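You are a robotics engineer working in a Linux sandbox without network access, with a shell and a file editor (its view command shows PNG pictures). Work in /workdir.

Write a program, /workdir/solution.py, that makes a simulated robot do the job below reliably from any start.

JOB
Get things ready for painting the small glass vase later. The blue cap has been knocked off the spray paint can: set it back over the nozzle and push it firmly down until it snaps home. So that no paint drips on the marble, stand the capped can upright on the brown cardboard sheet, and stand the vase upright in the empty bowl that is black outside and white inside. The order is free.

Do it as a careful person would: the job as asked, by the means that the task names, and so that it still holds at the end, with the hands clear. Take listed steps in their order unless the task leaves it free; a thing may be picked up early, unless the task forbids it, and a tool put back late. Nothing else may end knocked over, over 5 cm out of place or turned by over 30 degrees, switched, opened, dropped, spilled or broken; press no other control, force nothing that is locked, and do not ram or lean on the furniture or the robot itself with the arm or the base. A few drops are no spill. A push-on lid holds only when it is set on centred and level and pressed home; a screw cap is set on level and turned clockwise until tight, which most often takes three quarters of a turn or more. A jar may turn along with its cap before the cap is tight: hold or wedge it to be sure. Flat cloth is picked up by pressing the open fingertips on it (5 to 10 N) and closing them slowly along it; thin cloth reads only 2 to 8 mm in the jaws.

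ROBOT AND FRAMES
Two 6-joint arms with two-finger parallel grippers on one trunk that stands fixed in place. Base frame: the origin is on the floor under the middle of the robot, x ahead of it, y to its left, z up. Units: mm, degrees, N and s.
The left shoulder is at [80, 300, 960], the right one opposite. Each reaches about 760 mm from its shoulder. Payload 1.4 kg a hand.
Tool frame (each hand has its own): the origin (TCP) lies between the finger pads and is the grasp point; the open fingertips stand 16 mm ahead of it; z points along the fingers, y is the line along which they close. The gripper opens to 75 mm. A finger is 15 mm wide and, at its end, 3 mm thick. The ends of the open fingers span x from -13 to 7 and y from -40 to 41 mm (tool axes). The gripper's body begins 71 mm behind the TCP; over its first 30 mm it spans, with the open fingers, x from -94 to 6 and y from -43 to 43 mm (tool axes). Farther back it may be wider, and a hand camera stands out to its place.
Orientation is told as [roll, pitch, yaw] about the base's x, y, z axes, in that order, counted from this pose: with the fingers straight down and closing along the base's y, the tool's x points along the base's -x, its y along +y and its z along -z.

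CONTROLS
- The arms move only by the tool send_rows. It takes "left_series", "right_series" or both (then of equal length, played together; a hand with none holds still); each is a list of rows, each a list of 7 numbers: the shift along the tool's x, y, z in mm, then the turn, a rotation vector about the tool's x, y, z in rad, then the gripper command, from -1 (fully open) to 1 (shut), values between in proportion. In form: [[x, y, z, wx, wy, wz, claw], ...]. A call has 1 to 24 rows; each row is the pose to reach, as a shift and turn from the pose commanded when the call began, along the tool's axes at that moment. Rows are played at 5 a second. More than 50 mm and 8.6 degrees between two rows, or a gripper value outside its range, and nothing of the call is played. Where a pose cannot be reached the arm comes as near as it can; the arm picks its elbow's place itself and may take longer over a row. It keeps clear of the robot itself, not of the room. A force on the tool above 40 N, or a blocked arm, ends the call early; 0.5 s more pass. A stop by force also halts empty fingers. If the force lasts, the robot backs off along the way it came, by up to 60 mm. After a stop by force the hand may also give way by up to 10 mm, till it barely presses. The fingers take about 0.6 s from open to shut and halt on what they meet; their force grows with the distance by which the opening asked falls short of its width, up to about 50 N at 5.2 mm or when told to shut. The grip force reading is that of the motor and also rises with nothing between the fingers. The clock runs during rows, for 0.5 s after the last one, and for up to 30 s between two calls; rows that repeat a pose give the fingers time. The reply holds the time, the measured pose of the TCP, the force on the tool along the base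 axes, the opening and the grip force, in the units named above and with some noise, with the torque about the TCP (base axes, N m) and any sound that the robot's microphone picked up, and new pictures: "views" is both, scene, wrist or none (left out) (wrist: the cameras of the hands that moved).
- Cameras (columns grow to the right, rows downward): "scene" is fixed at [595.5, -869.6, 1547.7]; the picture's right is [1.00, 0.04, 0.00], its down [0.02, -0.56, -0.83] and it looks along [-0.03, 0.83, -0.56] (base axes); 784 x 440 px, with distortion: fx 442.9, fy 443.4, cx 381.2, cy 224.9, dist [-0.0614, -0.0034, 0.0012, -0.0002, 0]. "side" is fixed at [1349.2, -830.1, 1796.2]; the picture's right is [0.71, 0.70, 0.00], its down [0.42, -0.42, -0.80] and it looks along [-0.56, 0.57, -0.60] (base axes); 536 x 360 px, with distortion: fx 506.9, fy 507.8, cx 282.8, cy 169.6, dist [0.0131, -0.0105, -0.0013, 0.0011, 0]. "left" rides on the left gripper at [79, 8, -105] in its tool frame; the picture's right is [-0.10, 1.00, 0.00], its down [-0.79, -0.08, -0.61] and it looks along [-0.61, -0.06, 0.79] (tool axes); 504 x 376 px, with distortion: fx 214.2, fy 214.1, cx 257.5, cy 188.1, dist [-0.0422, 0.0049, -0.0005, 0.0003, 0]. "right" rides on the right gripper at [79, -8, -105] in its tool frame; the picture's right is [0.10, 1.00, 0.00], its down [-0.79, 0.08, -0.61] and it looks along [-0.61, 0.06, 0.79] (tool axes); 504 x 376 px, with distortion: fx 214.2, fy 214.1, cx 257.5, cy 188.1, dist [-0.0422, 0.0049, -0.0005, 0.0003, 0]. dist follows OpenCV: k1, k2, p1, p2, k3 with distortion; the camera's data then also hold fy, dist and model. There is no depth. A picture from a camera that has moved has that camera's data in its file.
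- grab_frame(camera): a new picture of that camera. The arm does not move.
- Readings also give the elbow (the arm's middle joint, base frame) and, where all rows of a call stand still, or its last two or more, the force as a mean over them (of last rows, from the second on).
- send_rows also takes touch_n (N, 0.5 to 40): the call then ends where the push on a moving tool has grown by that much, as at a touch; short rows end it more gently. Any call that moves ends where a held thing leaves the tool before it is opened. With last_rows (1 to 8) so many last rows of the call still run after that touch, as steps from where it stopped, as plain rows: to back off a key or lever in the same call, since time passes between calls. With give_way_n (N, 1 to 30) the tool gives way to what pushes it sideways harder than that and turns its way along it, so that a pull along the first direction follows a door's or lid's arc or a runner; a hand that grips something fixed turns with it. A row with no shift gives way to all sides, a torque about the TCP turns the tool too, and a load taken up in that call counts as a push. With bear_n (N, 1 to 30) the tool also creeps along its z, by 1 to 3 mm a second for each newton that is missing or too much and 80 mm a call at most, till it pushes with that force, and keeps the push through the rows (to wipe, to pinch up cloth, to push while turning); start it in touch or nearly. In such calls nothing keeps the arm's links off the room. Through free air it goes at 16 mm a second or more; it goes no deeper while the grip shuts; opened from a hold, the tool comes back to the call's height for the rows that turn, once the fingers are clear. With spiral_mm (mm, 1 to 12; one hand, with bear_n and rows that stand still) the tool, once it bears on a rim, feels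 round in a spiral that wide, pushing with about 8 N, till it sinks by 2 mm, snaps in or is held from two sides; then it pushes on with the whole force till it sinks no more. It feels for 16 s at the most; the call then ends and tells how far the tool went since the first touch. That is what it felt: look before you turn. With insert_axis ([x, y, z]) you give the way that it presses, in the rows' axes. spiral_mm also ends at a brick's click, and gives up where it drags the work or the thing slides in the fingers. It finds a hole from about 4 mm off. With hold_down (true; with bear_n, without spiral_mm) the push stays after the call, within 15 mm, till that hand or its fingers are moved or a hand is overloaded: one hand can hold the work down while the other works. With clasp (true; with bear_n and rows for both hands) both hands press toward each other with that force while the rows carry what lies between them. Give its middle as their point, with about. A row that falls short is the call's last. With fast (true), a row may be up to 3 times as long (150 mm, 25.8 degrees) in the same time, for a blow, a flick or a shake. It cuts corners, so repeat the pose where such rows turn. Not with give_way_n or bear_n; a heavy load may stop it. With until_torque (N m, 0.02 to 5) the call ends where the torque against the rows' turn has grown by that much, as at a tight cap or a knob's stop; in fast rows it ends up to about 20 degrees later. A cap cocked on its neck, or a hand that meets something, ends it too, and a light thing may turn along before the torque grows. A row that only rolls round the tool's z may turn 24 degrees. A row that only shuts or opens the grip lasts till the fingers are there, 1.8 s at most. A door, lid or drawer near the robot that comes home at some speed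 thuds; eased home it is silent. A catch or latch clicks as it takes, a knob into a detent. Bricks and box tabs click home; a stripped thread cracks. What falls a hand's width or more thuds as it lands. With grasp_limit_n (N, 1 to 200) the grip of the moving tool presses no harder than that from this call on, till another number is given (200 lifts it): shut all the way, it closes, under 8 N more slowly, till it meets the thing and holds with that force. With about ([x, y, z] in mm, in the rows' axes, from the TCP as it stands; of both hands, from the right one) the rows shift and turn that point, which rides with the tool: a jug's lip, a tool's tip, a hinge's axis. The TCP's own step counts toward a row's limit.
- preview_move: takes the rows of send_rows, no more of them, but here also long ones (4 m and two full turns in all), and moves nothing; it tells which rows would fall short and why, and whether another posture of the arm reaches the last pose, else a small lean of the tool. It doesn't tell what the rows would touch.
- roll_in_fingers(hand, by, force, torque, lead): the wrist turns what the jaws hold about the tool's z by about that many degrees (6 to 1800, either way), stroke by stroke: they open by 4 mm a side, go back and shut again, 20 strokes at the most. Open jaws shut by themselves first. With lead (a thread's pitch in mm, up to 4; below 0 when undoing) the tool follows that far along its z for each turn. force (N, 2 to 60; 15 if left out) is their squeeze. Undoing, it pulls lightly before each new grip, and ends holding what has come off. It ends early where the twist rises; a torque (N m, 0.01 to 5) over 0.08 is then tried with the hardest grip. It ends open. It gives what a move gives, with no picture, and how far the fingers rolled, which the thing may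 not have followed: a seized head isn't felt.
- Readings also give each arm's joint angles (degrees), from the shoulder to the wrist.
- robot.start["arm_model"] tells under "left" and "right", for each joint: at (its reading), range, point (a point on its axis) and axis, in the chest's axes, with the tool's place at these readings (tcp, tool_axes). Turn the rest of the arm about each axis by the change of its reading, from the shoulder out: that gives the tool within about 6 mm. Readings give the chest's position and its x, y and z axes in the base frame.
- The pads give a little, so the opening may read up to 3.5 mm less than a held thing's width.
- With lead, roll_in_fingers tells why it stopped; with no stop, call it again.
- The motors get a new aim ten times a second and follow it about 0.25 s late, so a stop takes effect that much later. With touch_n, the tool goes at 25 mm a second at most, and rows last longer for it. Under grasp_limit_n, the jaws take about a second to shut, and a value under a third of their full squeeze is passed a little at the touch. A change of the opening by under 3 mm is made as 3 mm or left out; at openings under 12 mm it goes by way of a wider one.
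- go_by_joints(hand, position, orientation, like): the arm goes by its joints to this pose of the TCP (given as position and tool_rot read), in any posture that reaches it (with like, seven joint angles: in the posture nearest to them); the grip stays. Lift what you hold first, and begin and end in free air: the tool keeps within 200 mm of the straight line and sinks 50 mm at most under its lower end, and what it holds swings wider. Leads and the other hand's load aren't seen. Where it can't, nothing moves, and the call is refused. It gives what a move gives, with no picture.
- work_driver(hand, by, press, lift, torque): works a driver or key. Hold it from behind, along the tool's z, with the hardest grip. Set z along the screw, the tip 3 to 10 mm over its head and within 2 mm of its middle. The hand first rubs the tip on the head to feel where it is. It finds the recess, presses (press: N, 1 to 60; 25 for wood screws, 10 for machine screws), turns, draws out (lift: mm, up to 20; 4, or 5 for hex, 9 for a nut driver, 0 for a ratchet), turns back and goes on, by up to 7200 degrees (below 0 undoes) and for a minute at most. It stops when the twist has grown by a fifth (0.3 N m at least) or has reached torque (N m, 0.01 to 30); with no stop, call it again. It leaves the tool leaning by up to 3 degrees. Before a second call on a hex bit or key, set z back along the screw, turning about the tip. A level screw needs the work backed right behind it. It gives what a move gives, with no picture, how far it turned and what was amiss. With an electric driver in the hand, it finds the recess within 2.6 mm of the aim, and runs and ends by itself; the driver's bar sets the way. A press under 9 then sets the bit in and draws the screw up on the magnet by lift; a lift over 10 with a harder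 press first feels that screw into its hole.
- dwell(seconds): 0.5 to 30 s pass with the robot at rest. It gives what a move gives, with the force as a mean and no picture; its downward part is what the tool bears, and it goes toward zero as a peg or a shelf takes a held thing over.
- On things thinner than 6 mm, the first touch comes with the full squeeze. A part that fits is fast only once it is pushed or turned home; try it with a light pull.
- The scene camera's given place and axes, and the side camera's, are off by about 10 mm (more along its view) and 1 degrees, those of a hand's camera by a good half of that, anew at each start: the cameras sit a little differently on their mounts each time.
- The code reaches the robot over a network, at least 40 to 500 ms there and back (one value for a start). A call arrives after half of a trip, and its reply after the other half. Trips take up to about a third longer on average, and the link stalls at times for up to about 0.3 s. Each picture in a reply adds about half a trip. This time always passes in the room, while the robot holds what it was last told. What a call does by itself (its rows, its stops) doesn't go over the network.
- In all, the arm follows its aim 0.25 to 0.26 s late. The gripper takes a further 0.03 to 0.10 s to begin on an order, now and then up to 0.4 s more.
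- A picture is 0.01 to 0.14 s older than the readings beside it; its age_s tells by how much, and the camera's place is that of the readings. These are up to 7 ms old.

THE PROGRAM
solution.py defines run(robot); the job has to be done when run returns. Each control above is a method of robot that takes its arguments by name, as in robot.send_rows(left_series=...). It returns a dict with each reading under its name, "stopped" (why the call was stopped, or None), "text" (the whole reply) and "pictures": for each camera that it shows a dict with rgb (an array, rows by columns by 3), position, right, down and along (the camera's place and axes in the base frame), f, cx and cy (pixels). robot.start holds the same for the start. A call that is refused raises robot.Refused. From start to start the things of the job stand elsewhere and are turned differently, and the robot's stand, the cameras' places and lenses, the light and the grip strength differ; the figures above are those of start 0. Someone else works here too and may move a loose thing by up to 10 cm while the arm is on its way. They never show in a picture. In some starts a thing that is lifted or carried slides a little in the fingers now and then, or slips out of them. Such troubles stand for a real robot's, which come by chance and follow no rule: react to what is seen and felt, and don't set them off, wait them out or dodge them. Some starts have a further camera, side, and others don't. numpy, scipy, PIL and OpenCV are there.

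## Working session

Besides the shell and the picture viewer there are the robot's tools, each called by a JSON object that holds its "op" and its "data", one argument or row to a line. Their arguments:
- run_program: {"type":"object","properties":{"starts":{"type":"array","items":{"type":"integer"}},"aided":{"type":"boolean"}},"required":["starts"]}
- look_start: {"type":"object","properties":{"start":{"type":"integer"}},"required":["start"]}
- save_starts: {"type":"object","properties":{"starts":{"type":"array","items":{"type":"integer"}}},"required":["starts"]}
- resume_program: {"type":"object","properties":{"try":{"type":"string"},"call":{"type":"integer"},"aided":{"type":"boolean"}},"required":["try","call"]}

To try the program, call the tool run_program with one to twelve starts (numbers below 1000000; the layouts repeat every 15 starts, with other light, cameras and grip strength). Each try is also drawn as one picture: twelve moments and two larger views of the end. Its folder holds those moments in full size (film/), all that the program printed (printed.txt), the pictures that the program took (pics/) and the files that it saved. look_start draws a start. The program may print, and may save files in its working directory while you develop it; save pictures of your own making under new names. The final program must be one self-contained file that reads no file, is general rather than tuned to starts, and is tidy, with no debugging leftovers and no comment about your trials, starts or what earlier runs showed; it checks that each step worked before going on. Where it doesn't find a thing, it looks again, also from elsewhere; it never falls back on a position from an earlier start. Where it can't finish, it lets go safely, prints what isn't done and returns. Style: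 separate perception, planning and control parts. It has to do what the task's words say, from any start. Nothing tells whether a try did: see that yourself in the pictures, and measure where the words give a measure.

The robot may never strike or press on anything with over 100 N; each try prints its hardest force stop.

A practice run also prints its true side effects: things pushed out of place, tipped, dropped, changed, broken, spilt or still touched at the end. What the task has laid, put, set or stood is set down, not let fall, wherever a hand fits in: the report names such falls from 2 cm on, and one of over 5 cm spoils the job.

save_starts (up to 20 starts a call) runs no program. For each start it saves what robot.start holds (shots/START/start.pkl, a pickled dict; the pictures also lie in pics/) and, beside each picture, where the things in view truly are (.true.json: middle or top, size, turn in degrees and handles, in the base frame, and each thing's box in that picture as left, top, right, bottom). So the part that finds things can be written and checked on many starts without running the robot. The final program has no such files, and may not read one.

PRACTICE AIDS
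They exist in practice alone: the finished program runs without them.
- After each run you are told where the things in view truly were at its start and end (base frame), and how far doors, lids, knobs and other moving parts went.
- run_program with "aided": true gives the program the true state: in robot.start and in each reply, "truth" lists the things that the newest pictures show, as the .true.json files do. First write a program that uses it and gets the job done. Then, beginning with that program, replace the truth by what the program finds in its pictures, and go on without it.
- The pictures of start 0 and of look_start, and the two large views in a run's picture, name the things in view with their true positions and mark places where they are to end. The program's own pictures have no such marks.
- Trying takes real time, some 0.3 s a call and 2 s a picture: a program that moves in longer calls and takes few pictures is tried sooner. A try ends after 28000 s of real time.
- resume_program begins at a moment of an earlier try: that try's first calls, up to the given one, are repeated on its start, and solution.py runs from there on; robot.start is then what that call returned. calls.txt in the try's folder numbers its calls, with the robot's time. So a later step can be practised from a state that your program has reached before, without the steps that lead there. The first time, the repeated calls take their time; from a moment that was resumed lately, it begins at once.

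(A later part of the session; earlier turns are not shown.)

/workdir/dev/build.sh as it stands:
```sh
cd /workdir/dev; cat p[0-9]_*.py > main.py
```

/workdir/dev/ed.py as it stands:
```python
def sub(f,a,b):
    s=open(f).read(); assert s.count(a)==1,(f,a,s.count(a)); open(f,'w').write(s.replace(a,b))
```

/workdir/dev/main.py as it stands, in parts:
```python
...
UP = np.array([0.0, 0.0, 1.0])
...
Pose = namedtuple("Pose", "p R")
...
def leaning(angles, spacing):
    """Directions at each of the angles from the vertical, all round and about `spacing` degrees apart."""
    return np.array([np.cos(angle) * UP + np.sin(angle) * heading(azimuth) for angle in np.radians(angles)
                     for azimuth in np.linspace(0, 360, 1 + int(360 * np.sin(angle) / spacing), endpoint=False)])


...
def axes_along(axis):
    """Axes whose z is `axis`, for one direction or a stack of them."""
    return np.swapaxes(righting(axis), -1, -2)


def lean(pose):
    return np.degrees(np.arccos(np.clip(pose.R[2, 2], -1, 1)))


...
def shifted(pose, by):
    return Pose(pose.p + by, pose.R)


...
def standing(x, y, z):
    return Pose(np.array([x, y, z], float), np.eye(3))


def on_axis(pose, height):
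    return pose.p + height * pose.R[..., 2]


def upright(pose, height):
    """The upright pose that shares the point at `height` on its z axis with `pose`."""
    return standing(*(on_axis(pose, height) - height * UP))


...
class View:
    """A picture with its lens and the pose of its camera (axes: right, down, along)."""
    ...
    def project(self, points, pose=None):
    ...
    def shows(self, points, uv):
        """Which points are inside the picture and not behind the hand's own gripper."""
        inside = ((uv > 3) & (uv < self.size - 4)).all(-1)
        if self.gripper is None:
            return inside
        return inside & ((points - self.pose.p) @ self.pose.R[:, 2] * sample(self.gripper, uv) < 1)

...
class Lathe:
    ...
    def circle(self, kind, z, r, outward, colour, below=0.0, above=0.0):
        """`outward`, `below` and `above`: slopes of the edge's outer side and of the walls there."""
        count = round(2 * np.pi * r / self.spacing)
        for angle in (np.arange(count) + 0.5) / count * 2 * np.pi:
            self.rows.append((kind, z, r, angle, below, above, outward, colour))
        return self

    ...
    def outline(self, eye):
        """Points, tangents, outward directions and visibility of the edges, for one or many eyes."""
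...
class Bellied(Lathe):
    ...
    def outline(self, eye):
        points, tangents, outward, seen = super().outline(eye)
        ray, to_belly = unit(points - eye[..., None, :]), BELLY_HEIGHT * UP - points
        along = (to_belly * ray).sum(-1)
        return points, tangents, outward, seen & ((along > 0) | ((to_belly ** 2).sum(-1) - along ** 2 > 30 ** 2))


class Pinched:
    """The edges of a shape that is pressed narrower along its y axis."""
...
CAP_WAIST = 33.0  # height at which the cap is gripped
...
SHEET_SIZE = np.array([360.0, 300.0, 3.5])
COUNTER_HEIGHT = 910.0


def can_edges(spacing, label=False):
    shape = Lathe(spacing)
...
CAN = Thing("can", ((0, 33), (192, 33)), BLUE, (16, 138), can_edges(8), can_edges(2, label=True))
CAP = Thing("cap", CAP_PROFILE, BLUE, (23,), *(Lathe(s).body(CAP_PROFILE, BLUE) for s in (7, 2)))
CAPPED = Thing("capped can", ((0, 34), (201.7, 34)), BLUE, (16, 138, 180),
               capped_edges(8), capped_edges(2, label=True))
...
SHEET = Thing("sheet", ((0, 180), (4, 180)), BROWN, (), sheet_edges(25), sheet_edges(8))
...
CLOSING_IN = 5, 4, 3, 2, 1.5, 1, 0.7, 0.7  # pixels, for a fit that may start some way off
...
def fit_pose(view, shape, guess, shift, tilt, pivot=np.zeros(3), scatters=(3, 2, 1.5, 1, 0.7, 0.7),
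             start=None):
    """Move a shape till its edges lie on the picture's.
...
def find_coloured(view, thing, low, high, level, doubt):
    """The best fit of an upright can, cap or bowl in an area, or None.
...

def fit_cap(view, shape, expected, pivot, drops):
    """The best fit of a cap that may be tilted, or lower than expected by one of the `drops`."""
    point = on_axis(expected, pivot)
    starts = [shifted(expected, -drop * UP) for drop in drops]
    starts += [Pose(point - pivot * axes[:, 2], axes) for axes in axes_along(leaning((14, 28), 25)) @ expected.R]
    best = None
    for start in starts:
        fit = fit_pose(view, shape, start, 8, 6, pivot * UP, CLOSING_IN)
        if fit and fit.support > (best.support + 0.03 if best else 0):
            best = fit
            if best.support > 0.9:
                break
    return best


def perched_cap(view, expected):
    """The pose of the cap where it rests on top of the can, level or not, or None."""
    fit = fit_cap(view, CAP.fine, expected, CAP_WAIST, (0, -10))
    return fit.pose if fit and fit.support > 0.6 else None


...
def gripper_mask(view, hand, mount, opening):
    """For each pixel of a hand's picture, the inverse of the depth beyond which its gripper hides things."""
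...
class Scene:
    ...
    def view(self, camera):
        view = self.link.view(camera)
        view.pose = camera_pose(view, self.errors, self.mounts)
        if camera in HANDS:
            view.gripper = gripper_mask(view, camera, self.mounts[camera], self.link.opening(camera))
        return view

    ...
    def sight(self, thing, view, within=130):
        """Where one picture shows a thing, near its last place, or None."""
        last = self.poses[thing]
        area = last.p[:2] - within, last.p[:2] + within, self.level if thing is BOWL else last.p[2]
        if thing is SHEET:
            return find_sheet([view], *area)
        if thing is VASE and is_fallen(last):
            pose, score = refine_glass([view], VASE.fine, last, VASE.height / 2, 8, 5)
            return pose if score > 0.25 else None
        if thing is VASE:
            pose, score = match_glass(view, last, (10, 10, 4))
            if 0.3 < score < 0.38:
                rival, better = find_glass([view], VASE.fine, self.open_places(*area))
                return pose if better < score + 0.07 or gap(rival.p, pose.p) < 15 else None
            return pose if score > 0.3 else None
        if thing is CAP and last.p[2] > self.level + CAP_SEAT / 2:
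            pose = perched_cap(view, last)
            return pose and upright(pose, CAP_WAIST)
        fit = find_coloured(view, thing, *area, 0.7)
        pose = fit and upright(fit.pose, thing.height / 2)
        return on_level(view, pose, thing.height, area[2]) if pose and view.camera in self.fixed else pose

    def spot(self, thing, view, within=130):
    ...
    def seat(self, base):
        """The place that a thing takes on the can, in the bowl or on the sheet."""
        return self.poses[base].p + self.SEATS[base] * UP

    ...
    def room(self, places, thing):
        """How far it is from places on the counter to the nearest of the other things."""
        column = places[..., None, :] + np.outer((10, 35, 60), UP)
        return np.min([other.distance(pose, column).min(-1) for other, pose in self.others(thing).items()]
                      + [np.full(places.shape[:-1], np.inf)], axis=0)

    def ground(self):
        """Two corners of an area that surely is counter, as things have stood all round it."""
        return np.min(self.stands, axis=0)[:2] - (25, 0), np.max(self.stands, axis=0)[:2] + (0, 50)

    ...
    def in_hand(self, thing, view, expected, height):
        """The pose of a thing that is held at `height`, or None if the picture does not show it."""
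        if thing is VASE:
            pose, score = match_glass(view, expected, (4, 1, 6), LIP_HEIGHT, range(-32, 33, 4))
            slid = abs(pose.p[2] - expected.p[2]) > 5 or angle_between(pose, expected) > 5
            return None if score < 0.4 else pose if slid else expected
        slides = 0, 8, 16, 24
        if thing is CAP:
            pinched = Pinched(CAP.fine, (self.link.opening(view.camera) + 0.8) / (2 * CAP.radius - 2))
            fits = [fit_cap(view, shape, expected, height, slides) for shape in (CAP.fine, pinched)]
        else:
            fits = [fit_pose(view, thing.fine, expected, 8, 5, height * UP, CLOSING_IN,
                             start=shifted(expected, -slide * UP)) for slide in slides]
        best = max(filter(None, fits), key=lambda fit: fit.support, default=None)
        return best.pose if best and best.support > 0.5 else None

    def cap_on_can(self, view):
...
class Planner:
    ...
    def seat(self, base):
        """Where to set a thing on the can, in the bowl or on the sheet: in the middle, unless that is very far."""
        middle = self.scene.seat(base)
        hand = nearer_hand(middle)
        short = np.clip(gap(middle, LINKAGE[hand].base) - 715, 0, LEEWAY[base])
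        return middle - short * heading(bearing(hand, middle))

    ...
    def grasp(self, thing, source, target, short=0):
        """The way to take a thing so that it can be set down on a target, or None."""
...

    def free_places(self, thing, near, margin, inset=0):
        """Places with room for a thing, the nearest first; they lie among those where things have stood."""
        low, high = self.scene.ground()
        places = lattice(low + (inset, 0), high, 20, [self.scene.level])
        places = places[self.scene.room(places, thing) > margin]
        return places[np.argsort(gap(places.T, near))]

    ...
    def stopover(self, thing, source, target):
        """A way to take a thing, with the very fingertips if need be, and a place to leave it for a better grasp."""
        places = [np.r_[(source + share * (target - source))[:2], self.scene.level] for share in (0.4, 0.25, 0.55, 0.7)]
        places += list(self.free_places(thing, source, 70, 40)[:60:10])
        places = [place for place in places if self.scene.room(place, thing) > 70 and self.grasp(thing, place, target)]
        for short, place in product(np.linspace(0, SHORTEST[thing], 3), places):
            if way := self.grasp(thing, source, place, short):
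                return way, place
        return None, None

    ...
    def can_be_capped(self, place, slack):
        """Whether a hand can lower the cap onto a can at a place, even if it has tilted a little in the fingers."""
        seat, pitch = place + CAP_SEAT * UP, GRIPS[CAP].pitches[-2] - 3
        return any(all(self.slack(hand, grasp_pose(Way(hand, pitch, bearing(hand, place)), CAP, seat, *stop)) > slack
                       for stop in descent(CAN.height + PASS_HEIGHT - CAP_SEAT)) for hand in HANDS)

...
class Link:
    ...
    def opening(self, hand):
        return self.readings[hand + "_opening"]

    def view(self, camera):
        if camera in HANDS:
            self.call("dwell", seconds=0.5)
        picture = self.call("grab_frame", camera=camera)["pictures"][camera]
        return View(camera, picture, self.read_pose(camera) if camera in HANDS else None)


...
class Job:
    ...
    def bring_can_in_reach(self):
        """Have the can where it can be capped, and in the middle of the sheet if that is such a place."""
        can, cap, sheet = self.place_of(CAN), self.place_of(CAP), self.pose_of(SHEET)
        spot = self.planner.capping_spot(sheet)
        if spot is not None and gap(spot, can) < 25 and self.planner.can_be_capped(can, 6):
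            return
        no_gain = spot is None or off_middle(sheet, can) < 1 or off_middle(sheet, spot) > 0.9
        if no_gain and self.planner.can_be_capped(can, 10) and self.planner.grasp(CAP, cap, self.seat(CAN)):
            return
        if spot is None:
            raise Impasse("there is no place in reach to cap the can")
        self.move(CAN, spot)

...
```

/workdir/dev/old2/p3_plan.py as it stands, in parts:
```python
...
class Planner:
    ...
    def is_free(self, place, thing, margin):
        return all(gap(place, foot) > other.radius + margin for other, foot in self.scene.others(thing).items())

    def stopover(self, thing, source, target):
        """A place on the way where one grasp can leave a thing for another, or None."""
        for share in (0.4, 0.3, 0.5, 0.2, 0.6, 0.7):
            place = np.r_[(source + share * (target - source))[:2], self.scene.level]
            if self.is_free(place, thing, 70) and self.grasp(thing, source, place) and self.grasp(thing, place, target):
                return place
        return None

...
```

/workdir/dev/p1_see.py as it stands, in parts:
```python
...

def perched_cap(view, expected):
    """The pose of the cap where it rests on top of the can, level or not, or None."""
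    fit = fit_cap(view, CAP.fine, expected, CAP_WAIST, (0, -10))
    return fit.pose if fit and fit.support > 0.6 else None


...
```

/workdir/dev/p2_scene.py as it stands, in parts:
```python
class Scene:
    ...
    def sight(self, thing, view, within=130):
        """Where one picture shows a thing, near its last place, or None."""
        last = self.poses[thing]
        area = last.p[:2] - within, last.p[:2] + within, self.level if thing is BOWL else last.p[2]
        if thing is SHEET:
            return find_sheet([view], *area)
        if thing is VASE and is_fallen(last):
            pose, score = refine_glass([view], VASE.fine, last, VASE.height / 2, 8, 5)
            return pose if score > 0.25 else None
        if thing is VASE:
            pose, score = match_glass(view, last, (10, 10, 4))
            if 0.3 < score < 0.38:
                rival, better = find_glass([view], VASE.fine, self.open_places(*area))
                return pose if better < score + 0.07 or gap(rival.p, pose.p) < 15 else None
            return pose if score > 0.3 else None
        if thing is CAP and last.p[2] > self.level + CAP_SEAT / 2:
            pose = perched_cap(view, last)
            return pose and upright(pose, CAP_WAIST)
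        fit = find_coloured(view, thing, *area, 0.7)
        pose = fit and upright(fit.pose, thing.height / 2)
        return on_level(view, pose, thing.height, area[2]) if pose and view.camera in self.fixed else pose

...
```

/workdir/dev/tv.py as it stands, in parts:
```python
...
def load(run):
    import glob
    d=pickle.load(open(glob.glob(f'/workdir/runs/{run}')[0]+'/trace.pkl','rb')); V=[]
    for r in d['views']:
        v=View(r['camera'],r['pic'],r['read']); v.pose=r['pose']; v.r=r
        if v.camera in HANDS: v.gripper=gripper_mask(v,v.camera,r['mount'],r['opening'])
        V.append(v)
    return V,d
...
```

```bash
cd /workdir/dev; awk '/heard: snap/{f=1} f' ../runs/049_start67/trace.txt | grep -v "route" | cut -c1-150 | head -62; echo; grep -B16 -A8 "has slid" ../runs/049_start69/trace.txt | cut -c1-170; grep -h "off target" ../runs/049*/trace.txt | sort | uniq -c
```

```text
   >> 151 226.1 ['heard: snap']
    push 28.0 [ 5.1  3.  -2.4]
    v38 ri sight capped can 0.91 [ 587.  -144.1  910.5] T 568,-144,909 /4 
 can_is_on_sheet  [call 157 t 236.9 cpu 57]
 glance  sheet capped can [call 157 t 236.9 cpu 57]
    v39 ri sight sheet 0.97 [ 730.8 -317.   907. ] T 713,-317,910 /0 
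    v39 ri sight capped can 0.96 [ 585.3 -143.5  909.5] T 568,-144,909 /4 
 stand_can_on_sheet  [call 161 t 240.4 cpu 57]
 move  capped can [ 730.8 -317.   910.5] [call 161 t 240.4 cpu 57]
 fetch  capped can [ 730.8 -317.   910.5] [call 161 t 240.4 cpu 57]
   fetch right capped can right p70 a17 r0 s0 [call 161 t 240.4 cpu 58]
    v40 ri sight capped can 0.98 [ 587.6 -144.8  910.1] T 568,-144,909 /4 
    v41 ri sight capped can 0.94 [ 587.5 -145.3  911.1] T 568,-144,909 /4 
    v42 ri sight capped can 0.94 [ 587.5 -145.6  911.5] T 568,-144,909 /4 
    v43 ri sight capped can 0.91 [ 587.4 -146.7  911.5] T 568,-144,909 /4 
    v44 ri sight capped can 0.42 None T 568,-144,909 /4 
PRINT Setback: the capped can is not where it was
    released can: T 568,-144,909 /4; cap: T 567,-138,1063 /4; vase: T 534,220,910 /0;
 can_is_on_sheet  [call 181 t 269.3 cpu 59]
 glance  sheet capped can [call 181 t 269.3 cpu 59]
    v45 ri sight sheet 0.96 [ 730.4 -317.1  907.5] T 713,-317,910 /0 
  search capped can [ 585.3 -148.5  908.8] T 568,-144,909 /4 
 stand_can_on_sheet  [call 207 t 294.8 cpu 64]
 move  capped can [ 730.4 -317.1  911. ] [call 207 t 294.8 cpu 64]
 fetch  capped can [ 730.4 -317.1  911. ] [call 207 t 294.8 cpu 64]
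   fetch right capped can right p70 a16 r0 s0 [call 207 t 294.8 cpu 65]
    v54 ri sight capped can 0.98 [ 587.4 -144.4  909.8] T 568,-144,909 /4 
    v55 ri sight capped can 0.93 [ 586.8 -144.1  911.1] T 568,-144,909 /4 
    v56 ri sight capped can 0.95 [ 586.9 -144.3  911.5] T 568,-144,909 /4 
    v57 ri sight capped can 0.90 [ 586.8 -145.5  912. ] T 568,-144,909 /4 
    v58 ri sight capped can 0.40 None T 568,-144,909 /4 
PRINT Setback: the capped can is not where it was
    released can: T 568,-144,909 /4; cap: T 567,-138,1063 /4; vase: T 534,220,910 /0;
 can_is_on_sheet  [call 229 t 329.4 cpu 66]
 glance  sheet capped can [call 229 t 329.4 cpu 66]
    v59 ri sight sheet 0.97 [ 730.6 -316.7  907.2] T 713,-317,910 /0 
  search capped can [ 585.9 -148.5  908.2] T 568,-144,909 /4 
 stand_can_on_sheet  [call 255 t 354.6 cpu 72]
 move  capped can [ 730.6 -316.7  910.7] [call 255 t 354.6 cpu 72]
 fetch  capped can [ 730.6 -316.7  910.7] [call 255 t 354.6 cpu 72]
   fetch right capped can right p70 a16 r0 s0 [call 255 t 354.6 cpu 73]
    v68 ri sight capped can 0.98 [ 587.1 -143.2  910. ] T 568,-144,909 /4 
    v69 ri sight capped can 0.94 [ 587.3 -144.7  911. ] T 568,-144,909 /4 
    v70 ri sight capped can 0.89 [ 587.5 -146.2  911.4] T 568,-144,909 /4 
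    v71 ri sight capped can 0.89 [ 587.5 -146.8  911.8] T 568,-144,909 /4 
    v72 ri sight capped can 0.46 None T 568,-144,909 /4 
PRINT Setback: the capped can is not where it was
    released can: T 568,-144,909 /4; cap: T 567,-138,1063 /4; vase: T 534,220,910 /0;
 can_is_on_sheet  [call 275 t 389.0 cpu 74]
 glance  sheet capped can [call 275 t 389.0 cpu 74]
    v73 ri sight sheet 0.97 [ 730.2 -316.5  906.8] T 713,-317,910 /0 
  search capped can [ 585.8 -148.8  908.8] T 568,-144,909 /4 
 stand_can_on_sheet  [call 301 t 414.4 cpu 80]
 move  capped can [ 730.2 -316.5  910.3] [call 301 t 414.4 cpu 80]
 fetch  capped can [ 730.2 -316.5  910.3] [call 301 t 414.4 cpu 80]
   fetch right capped can right p70 a16 r0 s0 [call 301 t 414.4 cpu 80]
    v82 ri sight capped can 0.99 [ 586.8 -142.7  909.9] T 568,-144,909 /4 
    v83 ri sight capped can 0.94 [ 587.  -143.1  910.9] T 568,-144,909 /4 
    v84 ri sight capped can 0.89 [ 586.9 -144.3  911.8] T 568,-144,909 /4 
    v85 ri sight capped can 0.89 [ 587.2 -146.8  911.8] T 568,-144,909 /4 
    v86 ri sight capped can 0.65 [ 586.5 -146.   912.2] T 568,-144,909 /4 
    lifted w 4.0 fr [0.7 7.5 6.  5.9 0.5 1.5]

 fetch  cap [ 582.5 -389.  1068.7] [call 113 t 182.4 cpu 47]
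   fetch right cap right p50 a29 r0 s0 [call 113 t 182.4 cpu 47]
    v29 ri sight cap 1.00 [572.9 -24.5 910.6] T 570,-20,910 /0 
    v30 ri sight cap 1.00 [573.7 -24.7 911.4] T 570,-20,910 /0 
    v31 ri sight cap 0.99 [574.2 -24.9 912. ] T 570,-20,910 /0 
    v32 ri sight cap 1.00 [574.4 -25.8 912.7] T 570,-20,910 /0 
    v33 ri sight cap 1.00 [575.  -26.1 913.5] T 570,-20,910 /0 
    lifted w 0.1 fr [1.7 6.2 5.5 6.9 2.4 1.4]
    v34 in_hand cap sup 0.99 [573.6 -25.3 938.4] lean [ 0.4 -0.4] [1.  1.  0.1] o 62.7 T 568,-21,934 /1
   carry_beside right can [call 136 t 209.4 cpu 48]
    staging [578. -23. 972.] [ 554. -297.  970.] aside [-33.  93.]
    v35 in_hand cap sup 0.88 [ 554.8 -296.1  913.7] lean [-3.4  0.5] [  4.8  -0.2 -21.6] o 58.0 T 547,-290,914 /0
   set_down right  [call 140 t 217.9 cpu 49]
    push 1.5 [-0.3  0.3 -0.8]
    push 0.0 [ 0.5 -0.   0.6]
    released can: T 581,-385,913 /0; cap: T 547,-290,913 /0; vase: T 496,183,910 /0;
PRINT Setback: the cap has slid down in the fingers to the counter
    released can: T 581,-385,913 /0; cap: T 547,-290,913 /0; vase: T 496,183,910 /0;
 bring_can_in_reach  [call 149 t 234.5 cpu 49]
 put_cap_on  [call 149 t 234.5 cpu 50]
 fetch  cap [ 582.5 -389.  1068.7] [call 149 t 234.5 cpu 50]
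   fetch right cap right p50 a1 r0 s0 [call 149 t 234.5 cpu 50]
    v36 ri sight cap 1.00 [ 549.4 -292.8  911.7] T 547,-290,913 /0 
    v37 ri sight cap 1.00 [ 549.2 -291.5  912.1] T 547,-290,913 /0 
    v38 ri sight cap 1.00 [ 548.9 -292.3  913.1] T 547,-290,913 /0 
      1     off target z -11
      2     off target z -9
      1     off target z 9
```

```bash
cd /workdir/dev; cat > e1.py <<'EOF'
from ed import sub
sub('p2_scene.py','''        fit = find_coloured(view, thing, *area, 0.7)
        pose = fit''','''        fit = find_coloured(view, thing, *area, 0.7)
        if not fit and self.on_edge(last.p, thing):
            fit = find_coloured(view, thing, *area, 6)
        pose = fit''')
sub('p2_scene.py','''    def ground(self):''','''    def on_edge(self, places, thing):
        """At which places a thing would lean, standing partly on the sheet and partly off it."""
        sheet = self.poses.get(SHEET, standing(1e4, 0, 0))
        outside = (abs((places - sheet.p) @ sheet.R[:, :2]) - SHEET_SIZE[:2] / 2).max(-1)
        return abs(outside) < thing.radius + 8

    def ground(self):''')
sub('p3_plan.py','''        places = places[self.scene.room(places, thing) > margin]
        return places[np.argsort''','''        places = places[self.is_free(places, thing, margin)]
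        return places[np.argsort''')
sub('p3_plan.py','''    def free_places(self''','''    def is_free(self, places, thing, margin):
        return (self.scene.room(places, thing) > margin) & ~self.scene.on_edge(places, thing)

    def free_places(self''')
sub('p3_plan.py','''if self.scene.room(place, thing) > 70 and self.grasp''','''if self.is_free(place, thing, 70) and self.grasp''')
sub('p5_job.py','''        if no_gain and self.planner.can_be_capped(can, 10) and self.planner.grasp(CAP, cap, self.seat(CAN)):
            return
''','''        if (no_gain and not self.scene.on_edge(can, CAN) and self.planner.can_be_capped(can, 10)
                and self.planner.grasp(CAP, cap, self.seat(CAN))):
            return
''')
EOF
python3 e1.py; sh build.sh; python3 - <<'EOF'
import pickle,numpy as np,sys
sys.path.insert(0,'/workdir/dev')
import main as M
np.set_printoptions(precision=1,suppress=True)
d=pickle.load(open('/workdir/runs/049_start67/trace.pkl','rb'))
for i in (40,42,43,44,58,72,86):
    v=d['views'][i]; w=M.View(v['camera'],v['pic'],v['read']); w.pose=v['pose']; w.gripper=M.gripper_mask(w,v['camera'],v['mount'],v['opening'])
    p=v['poses']['capped can'].p
    f=M.find_coloured(w,M.CAPPED,p[:2]-130,p[:2]+130,p[2],6)
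    print(i,p,f and (round(f.support,2),M.upright(f.pose,100).p,f.pose.R[:2,2]*57.3))
EOF
python3 pl.py | cut -c1-150 | head -5
```

```text
40 [ 585.3 -143.5  909.5] (np.float64(0.98), array([ 588. , -144.7,  910. ]), array([0.3, 3.6]))
42 [ 587.5 -145.3  911.1] (np.float64(0.94), array([ 587.5, -145.6,  911.5]), array([0.2, 3.4]))
43 [ 587.5 -145.6  911.5] (np.float64(0.91), array([ 587.4, -146.8,  911.5]), array([-0.1,  3.7]))
44 [ 587.4 -146.7  911.5] (np.float64(0.57), array([ 586.4, -147.7,  911.4]), array([1.8, 3.6]))
58 [ 586.8 -145.5  912. ] None
72 [ 587.5 -146.8  911.8] None
86 [ 587.2 -146.8  911.8] (np.float64(0.65), array([ 586.6, -146. ,  912.2]), array([-0.4,  3.7]))
0 spot [-51.   6.] off 0.83 inplace False can r75/17 cap r54/39 press r58/-5 mid r70/-5 vase l79/-28 set 20 look 31 31
1 spot [-40.  10.] off 0.67 inplace r50/-7 can r70/23 cap r54/29 press r58/-4 mid r70/-4 vase l75/-27 set 20 look 31 28
2 spot [-10.   0.] off 0.17 inplace False can r70/18 cap r54/29 press r58/-8 mid r70/-8 vase l66/-14 set 19 look 31 23
3 spot [-100.   40.] off 1.67 inplace False can r70/13 cap r54/22 press r58/-6 mid r70/-6 vase l79/-22 set 20 look 31 31
4 spot [0. 0.] off 0.00 inplace r50/34 can r70/17 cap r50/34 press r55/-5 mid r70/-5 vase l66/-24 set 19 look 17 15
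```

```bash
cd /workdir/dev; cat > e1.py <<'EOF'
from ed import sub
sub('p1_see.py','''def fit_cap(view, shape, expected, pivot, drops):
    """The best fit of a cap that may be tilted, or lower than expected by one of the `drops`."""
    point = on_axis(expected, pivot)
    starts = [shifted(expected, -drop * UP) for drop in drops]
    starts += [Pose(point - pivot * axes[:, 2], axes) for axes in axes_along(leaning((14, 28), 25)) @ expected.R]
''','''def fit_astray(view, shape, expected, pivot, drops, tilts, least):
    """The best fit with more than the `least` support, or None.

    The thing may be lower than expected by one of the `drops`, or turned by one of the `tilts`
    about the point at height `pivot`.
    """
    point = on_axis(expected, pivot)
    starts = [shifted(expected, -drop * UP) for drop in drops]
    starts += [Pose(point - pivot * axes[:, 2], axes) for axes in (tilt @ expected.R for tilt in tilts)]
''')
sub('p1_see.py',"(best.support + 0.03 if best else 0)","(best.support + 0.03 if best else least)")
sub('p1_see.py','''    fit = fit_cap(view, CAP.fine, expected, CAP_WAIST, (0, -10))
    return fit.pose if fit and fit.support > 0.6 else None
''','''    fit = fit_astray(view, CAP.fine, expected, CAP_WAIST, (0, -10), CAP_TILTS, 0.6)
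    return fit and fit.pose
''')
sub('p1_see.py','''COUNTER_HEIGHT = 910.0
''','''COUNTER_HEIGHT = 910.0
CAP_TILTS = axes_along(leaning((14, 28), 25))  # how a cap may be cocked on the can or in the fingers
EDGE_TILTS = axes_along(leaning((4,), 4))  # how a thing may lean on the sheet's edge
''')
sub('p2_scene.py','''            fit = find_coloured(view, thing, *area, 6)
''','''            fit = fit_astray(view, thing.fine, last, thing.height / 2, (), EDGE_TILTS, 0.55)
''')
sub('p2_scene.py','''        slides = 0, 8, 16, 24
        if thing is CAP:
            pinched = Pinched(CAP.fine, (self.link.opening(view.camera) + 0.8) / (2 * CAP.radius - 2))
            fits = [fit_cap(view, shape, expected, height, slides) for shape in (CAP.fine, pinched)]
        else:
            fits = [fit_pose(view, thing.fine, expected, 8, 5, height * UP, CLOSING_IN,
                             start=shifted(expected, -slide * UP)) for slide in slides]
        best = max(filter(None, fits), key=lambda fit: fit.support, default=None)
        return best.pose if best and best.support > 0.5 else None
''','''        shapes, tilts = [thing.fine], EDGE_TILTS
        if thing is CAP:
            shapes.append(Pinched(CAP.fine, (self.link.opening(view.camera) + 0.8) / (2 * CAP.radius - 2)))
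            tilts = CAP_TILTS
        fits = [fit_astray(view, shape, expected, height, (0, 8, 16, 24), tilts, 0.55) for shape in shapes]
        best = max(filter(None, fits), key=lambda fit: fit.support, default=None)
        return best and best.pose
''')
EOF
python3 e1.py; sh build.sh; python3 - <<'EOF'
import pickle,numpy as np,sys,re,glob,time
sys.path.insert(0,'/workdir/dev')
import main as M
np.set_printoptions(precision=1,suppress=True)
def mk(v):
    w=M.View(v['camera'],v['pic'],v['read']); w.pose=v['pose']; w.gripper=M.gripper_mask(w,v['camera'],v['mount'],v['opening']); return w
d=pickle.load(open('/workdir/runs/049_start67/trace.pkl','rb'))
for i in (44,58,72,86):
    v=d['views'][i]; w=mk(v)
    p=v['poses']['capped can']
    f=M.fit_astray(w,M.CAPPED.fine,p,100,(),M.EDGE_TILTS,0.3)
    print(i,p.p,f and (round(f.support,2),M.upright(f.pose,100).p,f.pose.R[:2,2]*57.3))
for f in sorted(glob.glob('/workdir/runs/049*/trace.txt')):
    d=pickle.load(open(f.replace('.txt','.pkl'),'rb')); out=[]
    for m in re.finditer(r'v(\d+) in_hand (can|capped can) sup (\S+) (\[.*?\]|None)',open(f).read()):
        v=d['views'][int(m[1])]; w=mk(v); thing=M.CAN if m[2]=='can' else M.CAPPED
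        if m[4]=='None': out.append('None'); continue
        e=M.standing(*np.array(m[4][1:-1].split(),float)); t=time.time()
        x=M.fit_astray(w,thing.fine,e,120,(0,8,16,24),M.EDGE_TILTS,0.55)
        out.append(f'{m[3]} '+(x and f'{x.support:.2f} d{np.linalg.norm(x.pose.p-e.p):.1f} l{M.lean(x.pose):.1f}/{v["truth"]["can"]["tilt"]} {time.time()-t:.1f}s' or '-'))
    print(f.split('/')[3],' | '.join(out))
EOF
```

```text
44 [ 587.4 -146.7  911.5] (np.float64(0.61), array([ 587.2, -147.5,  912.3]), array([-0.5,  3.7]))
58 [ 586.8 -145.5  912. ] (np.float64(0.63), array([ 587. , -146.7,  912. ]), array([-0.4,  3.7]))
72 [ 587.5 -146.8  911.8] (np.float64(0.61), array([ 586.8, -147.8,  911.8]), array([0.9, 3.6]))
86 [ 587.2 -146.8  911.8] (np.float64(0.65), array([ 586.6, -146. ,  912.2]), array([-0.4,  3.7]))
049_start62 0.84 0.84 d0.0 l0.8/1 0.2s | 0.88 0.88 d0.0 l0.7/2 0.2s
049_start63 0.78 0.78 d0.0 l0.9/1 0.2s | 0.86 0.86 d0.0 l0.3/1 0.2s | 0.72 0.72 d0.0 l1.5/1 0.3s | 0.70 0.71 d0.1 l0.5/1 0.3s
049_start64 0.80 0.80 d0.0 l0.7/1 0.2s | 0.85 0.85 d0.1 l0.6/1 0.2s
049_start65 0.82 0.82 d0.1 l0.5/1 0.2s | 0.85 0.85 d0.1 l0.3/1 0.2s
049_start66 0.79 0.79 d0.0 l0.3/0 0.2s | 0.85 0.85 d0.0 l0.6/1 0.2s
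049_start67 0.80 0.80 d0.0 l0.4/1 0.2s | 0.63 0.63 d0.1 l0.6/1 0.3s | 0.66 0.66 d0.1 l2.1/3 0.3s
049_start68 0.80 0.80 d0.0 l0.7/1 0.2s | 0.83 0.83 d0.1 l0.2/0 0.2s
049_start69 0.71 0.71 d0.1 l1.0/1 0.2s | 0.90 0.89 d0.1 l0.6/1 0.2s
049_start70 0.72 0.72 d0.0 l0.3/0 0.3s | 0.86 0.85 d0.0 l0.7/1 0.3s
049_start71 0.79 0.79 d0.1 l0.4/1 0.2s | 0.88 0.87 d0.1 l0.4/1 0.2s
049_start72 0.85 0.84 d0.1 l0.7/1 0.2s | 0.86 0.86 d0.0 l0.4/1 0.2s
049_start73 0.73 0.73 d0.0 l0.1/0 0.2s | 0.85 0.84 d0.0 l0.7/1 0.2s | 0.70 0.70 d0.0 l0.8/1 0.3s | 0.67 0.67 d0.0 l0.2/0 0.3s
```

```bash
cd /workdir/dev; grep -h "sight capped can\|in_hand capped can" ../runs/03[78]*/trace.txt ../runs/04[89]*/trace.txt | grep -o "can \(sup \)\?0\.[0-9]*" | grep -o "0\.[0-9]*" | sort | uniq -c | head -14 | tr '\n' ';'; python3 - <<'EOF'
import pickle,numpy as np,sys,re,glob,time,cv2
sys.path.insert(0,'/workdir/dev')
import main as M
def mk(v):
    w=M.View(v['camera'],v['pic'],v['read']); w.pose=v['pose']; w.gripper=M.gripper_mask(w,v['camera'],v['mount'],v['opening']); return w
ims=[]
for run,i in (('049_start67',86),('048_start58',38)):
    d=pickle.load(open(f'/workdir/runs/{run}/trace.pkl','rb'))
    v=d['views'][i]; w=mk(v); p=v['poses']['capped can']
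    f=M.fit_astray(w,M.CAPPED.fine,p,100,(0,),M.EDGE_TILTS,0.3)
    g=M.fit_astray(w,M.CAN.fine,p,100,(0,),M.EDGE_TILTS,0.3); print(f.support,g.support)
    im=cv2.resize(v['pic']['rgb'][:,:,::-1].copy(),None,fx=2,fy=2)
    loc,_,_,seen=M.CAPPED.fine.outline((w.pose.p-f.pose.p)@f.pose.R); pts=loc@f.pose.R.T+f.pose.p; uv=w.project(pts); sh=seen&w.shows(pts,uv)
    for u in uv[sh]: cv2.circle(im,tuple((2*u).astype(int)),2,(0,0,255),-1)
    for u in f.pixels: cv2.circle(im,tuple((2*u).astype(int)),2,(0,255,0),-1)
    ims.append(im[::-1,::-1][:,300:750])
cv2.imwrite('o.png',np.hstack(ims))
EOF
```

```text
      1 0.24;      1 0.35;      1 0.38;      1 0.40;      1 0.42;      1 0.46;      1 0.47;      1 0.58;      1 0.59;      3 0.62;      1 0.63;      1 0.65;      3 0.66;      3 0.67;0.6482213438735178 0.837696335078534
0.696969696969697 0.7810945273631841
```

View /workdir/dev/o.png

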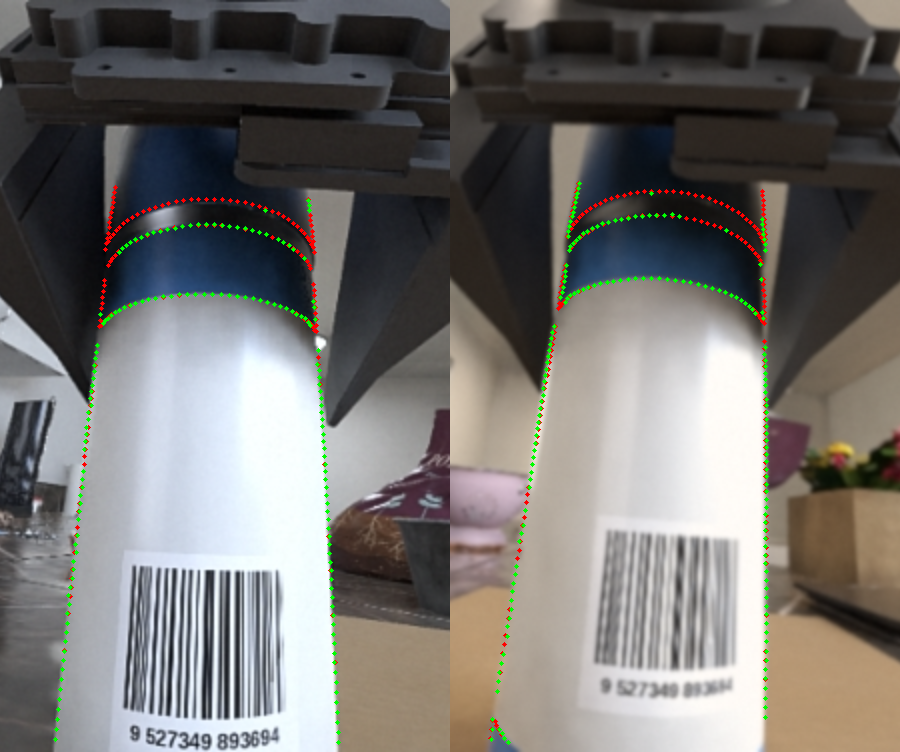

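```bash
cd /workdir/dev; cat > e1.py <<'EOF'
from ed import sub
sub('p1_see.py','''def perched_cap(''','''def as_seen(thing, view, pose):
    """What a thing looks like in a view: between the fingers, the cap on the can is lost in their shadow."""
    return CAN if thing is CAPPED and np.linalg.norm(view.pose.p - pose.p) < 210 else thing


def perched_cap(''')
sub('p2_scene.py','''        last = self.poses[thing]
        area = last.p''','''        last = self.poses[thing]
        thing = as_seen(thing, view, last)
        area = last.p''')
sub('p2_scene.py','''        shapes, tilts = [thing.fine], EDGE_TILTS''','''        shapes, tilts = [as_seen(thing, view, expected).fine], EDGE_TILTS''')
EOF
python3 e1.py; sh build.sh; python3 -c "import main"; cp trace.py ../solution.py
```

```text
(no output)
```

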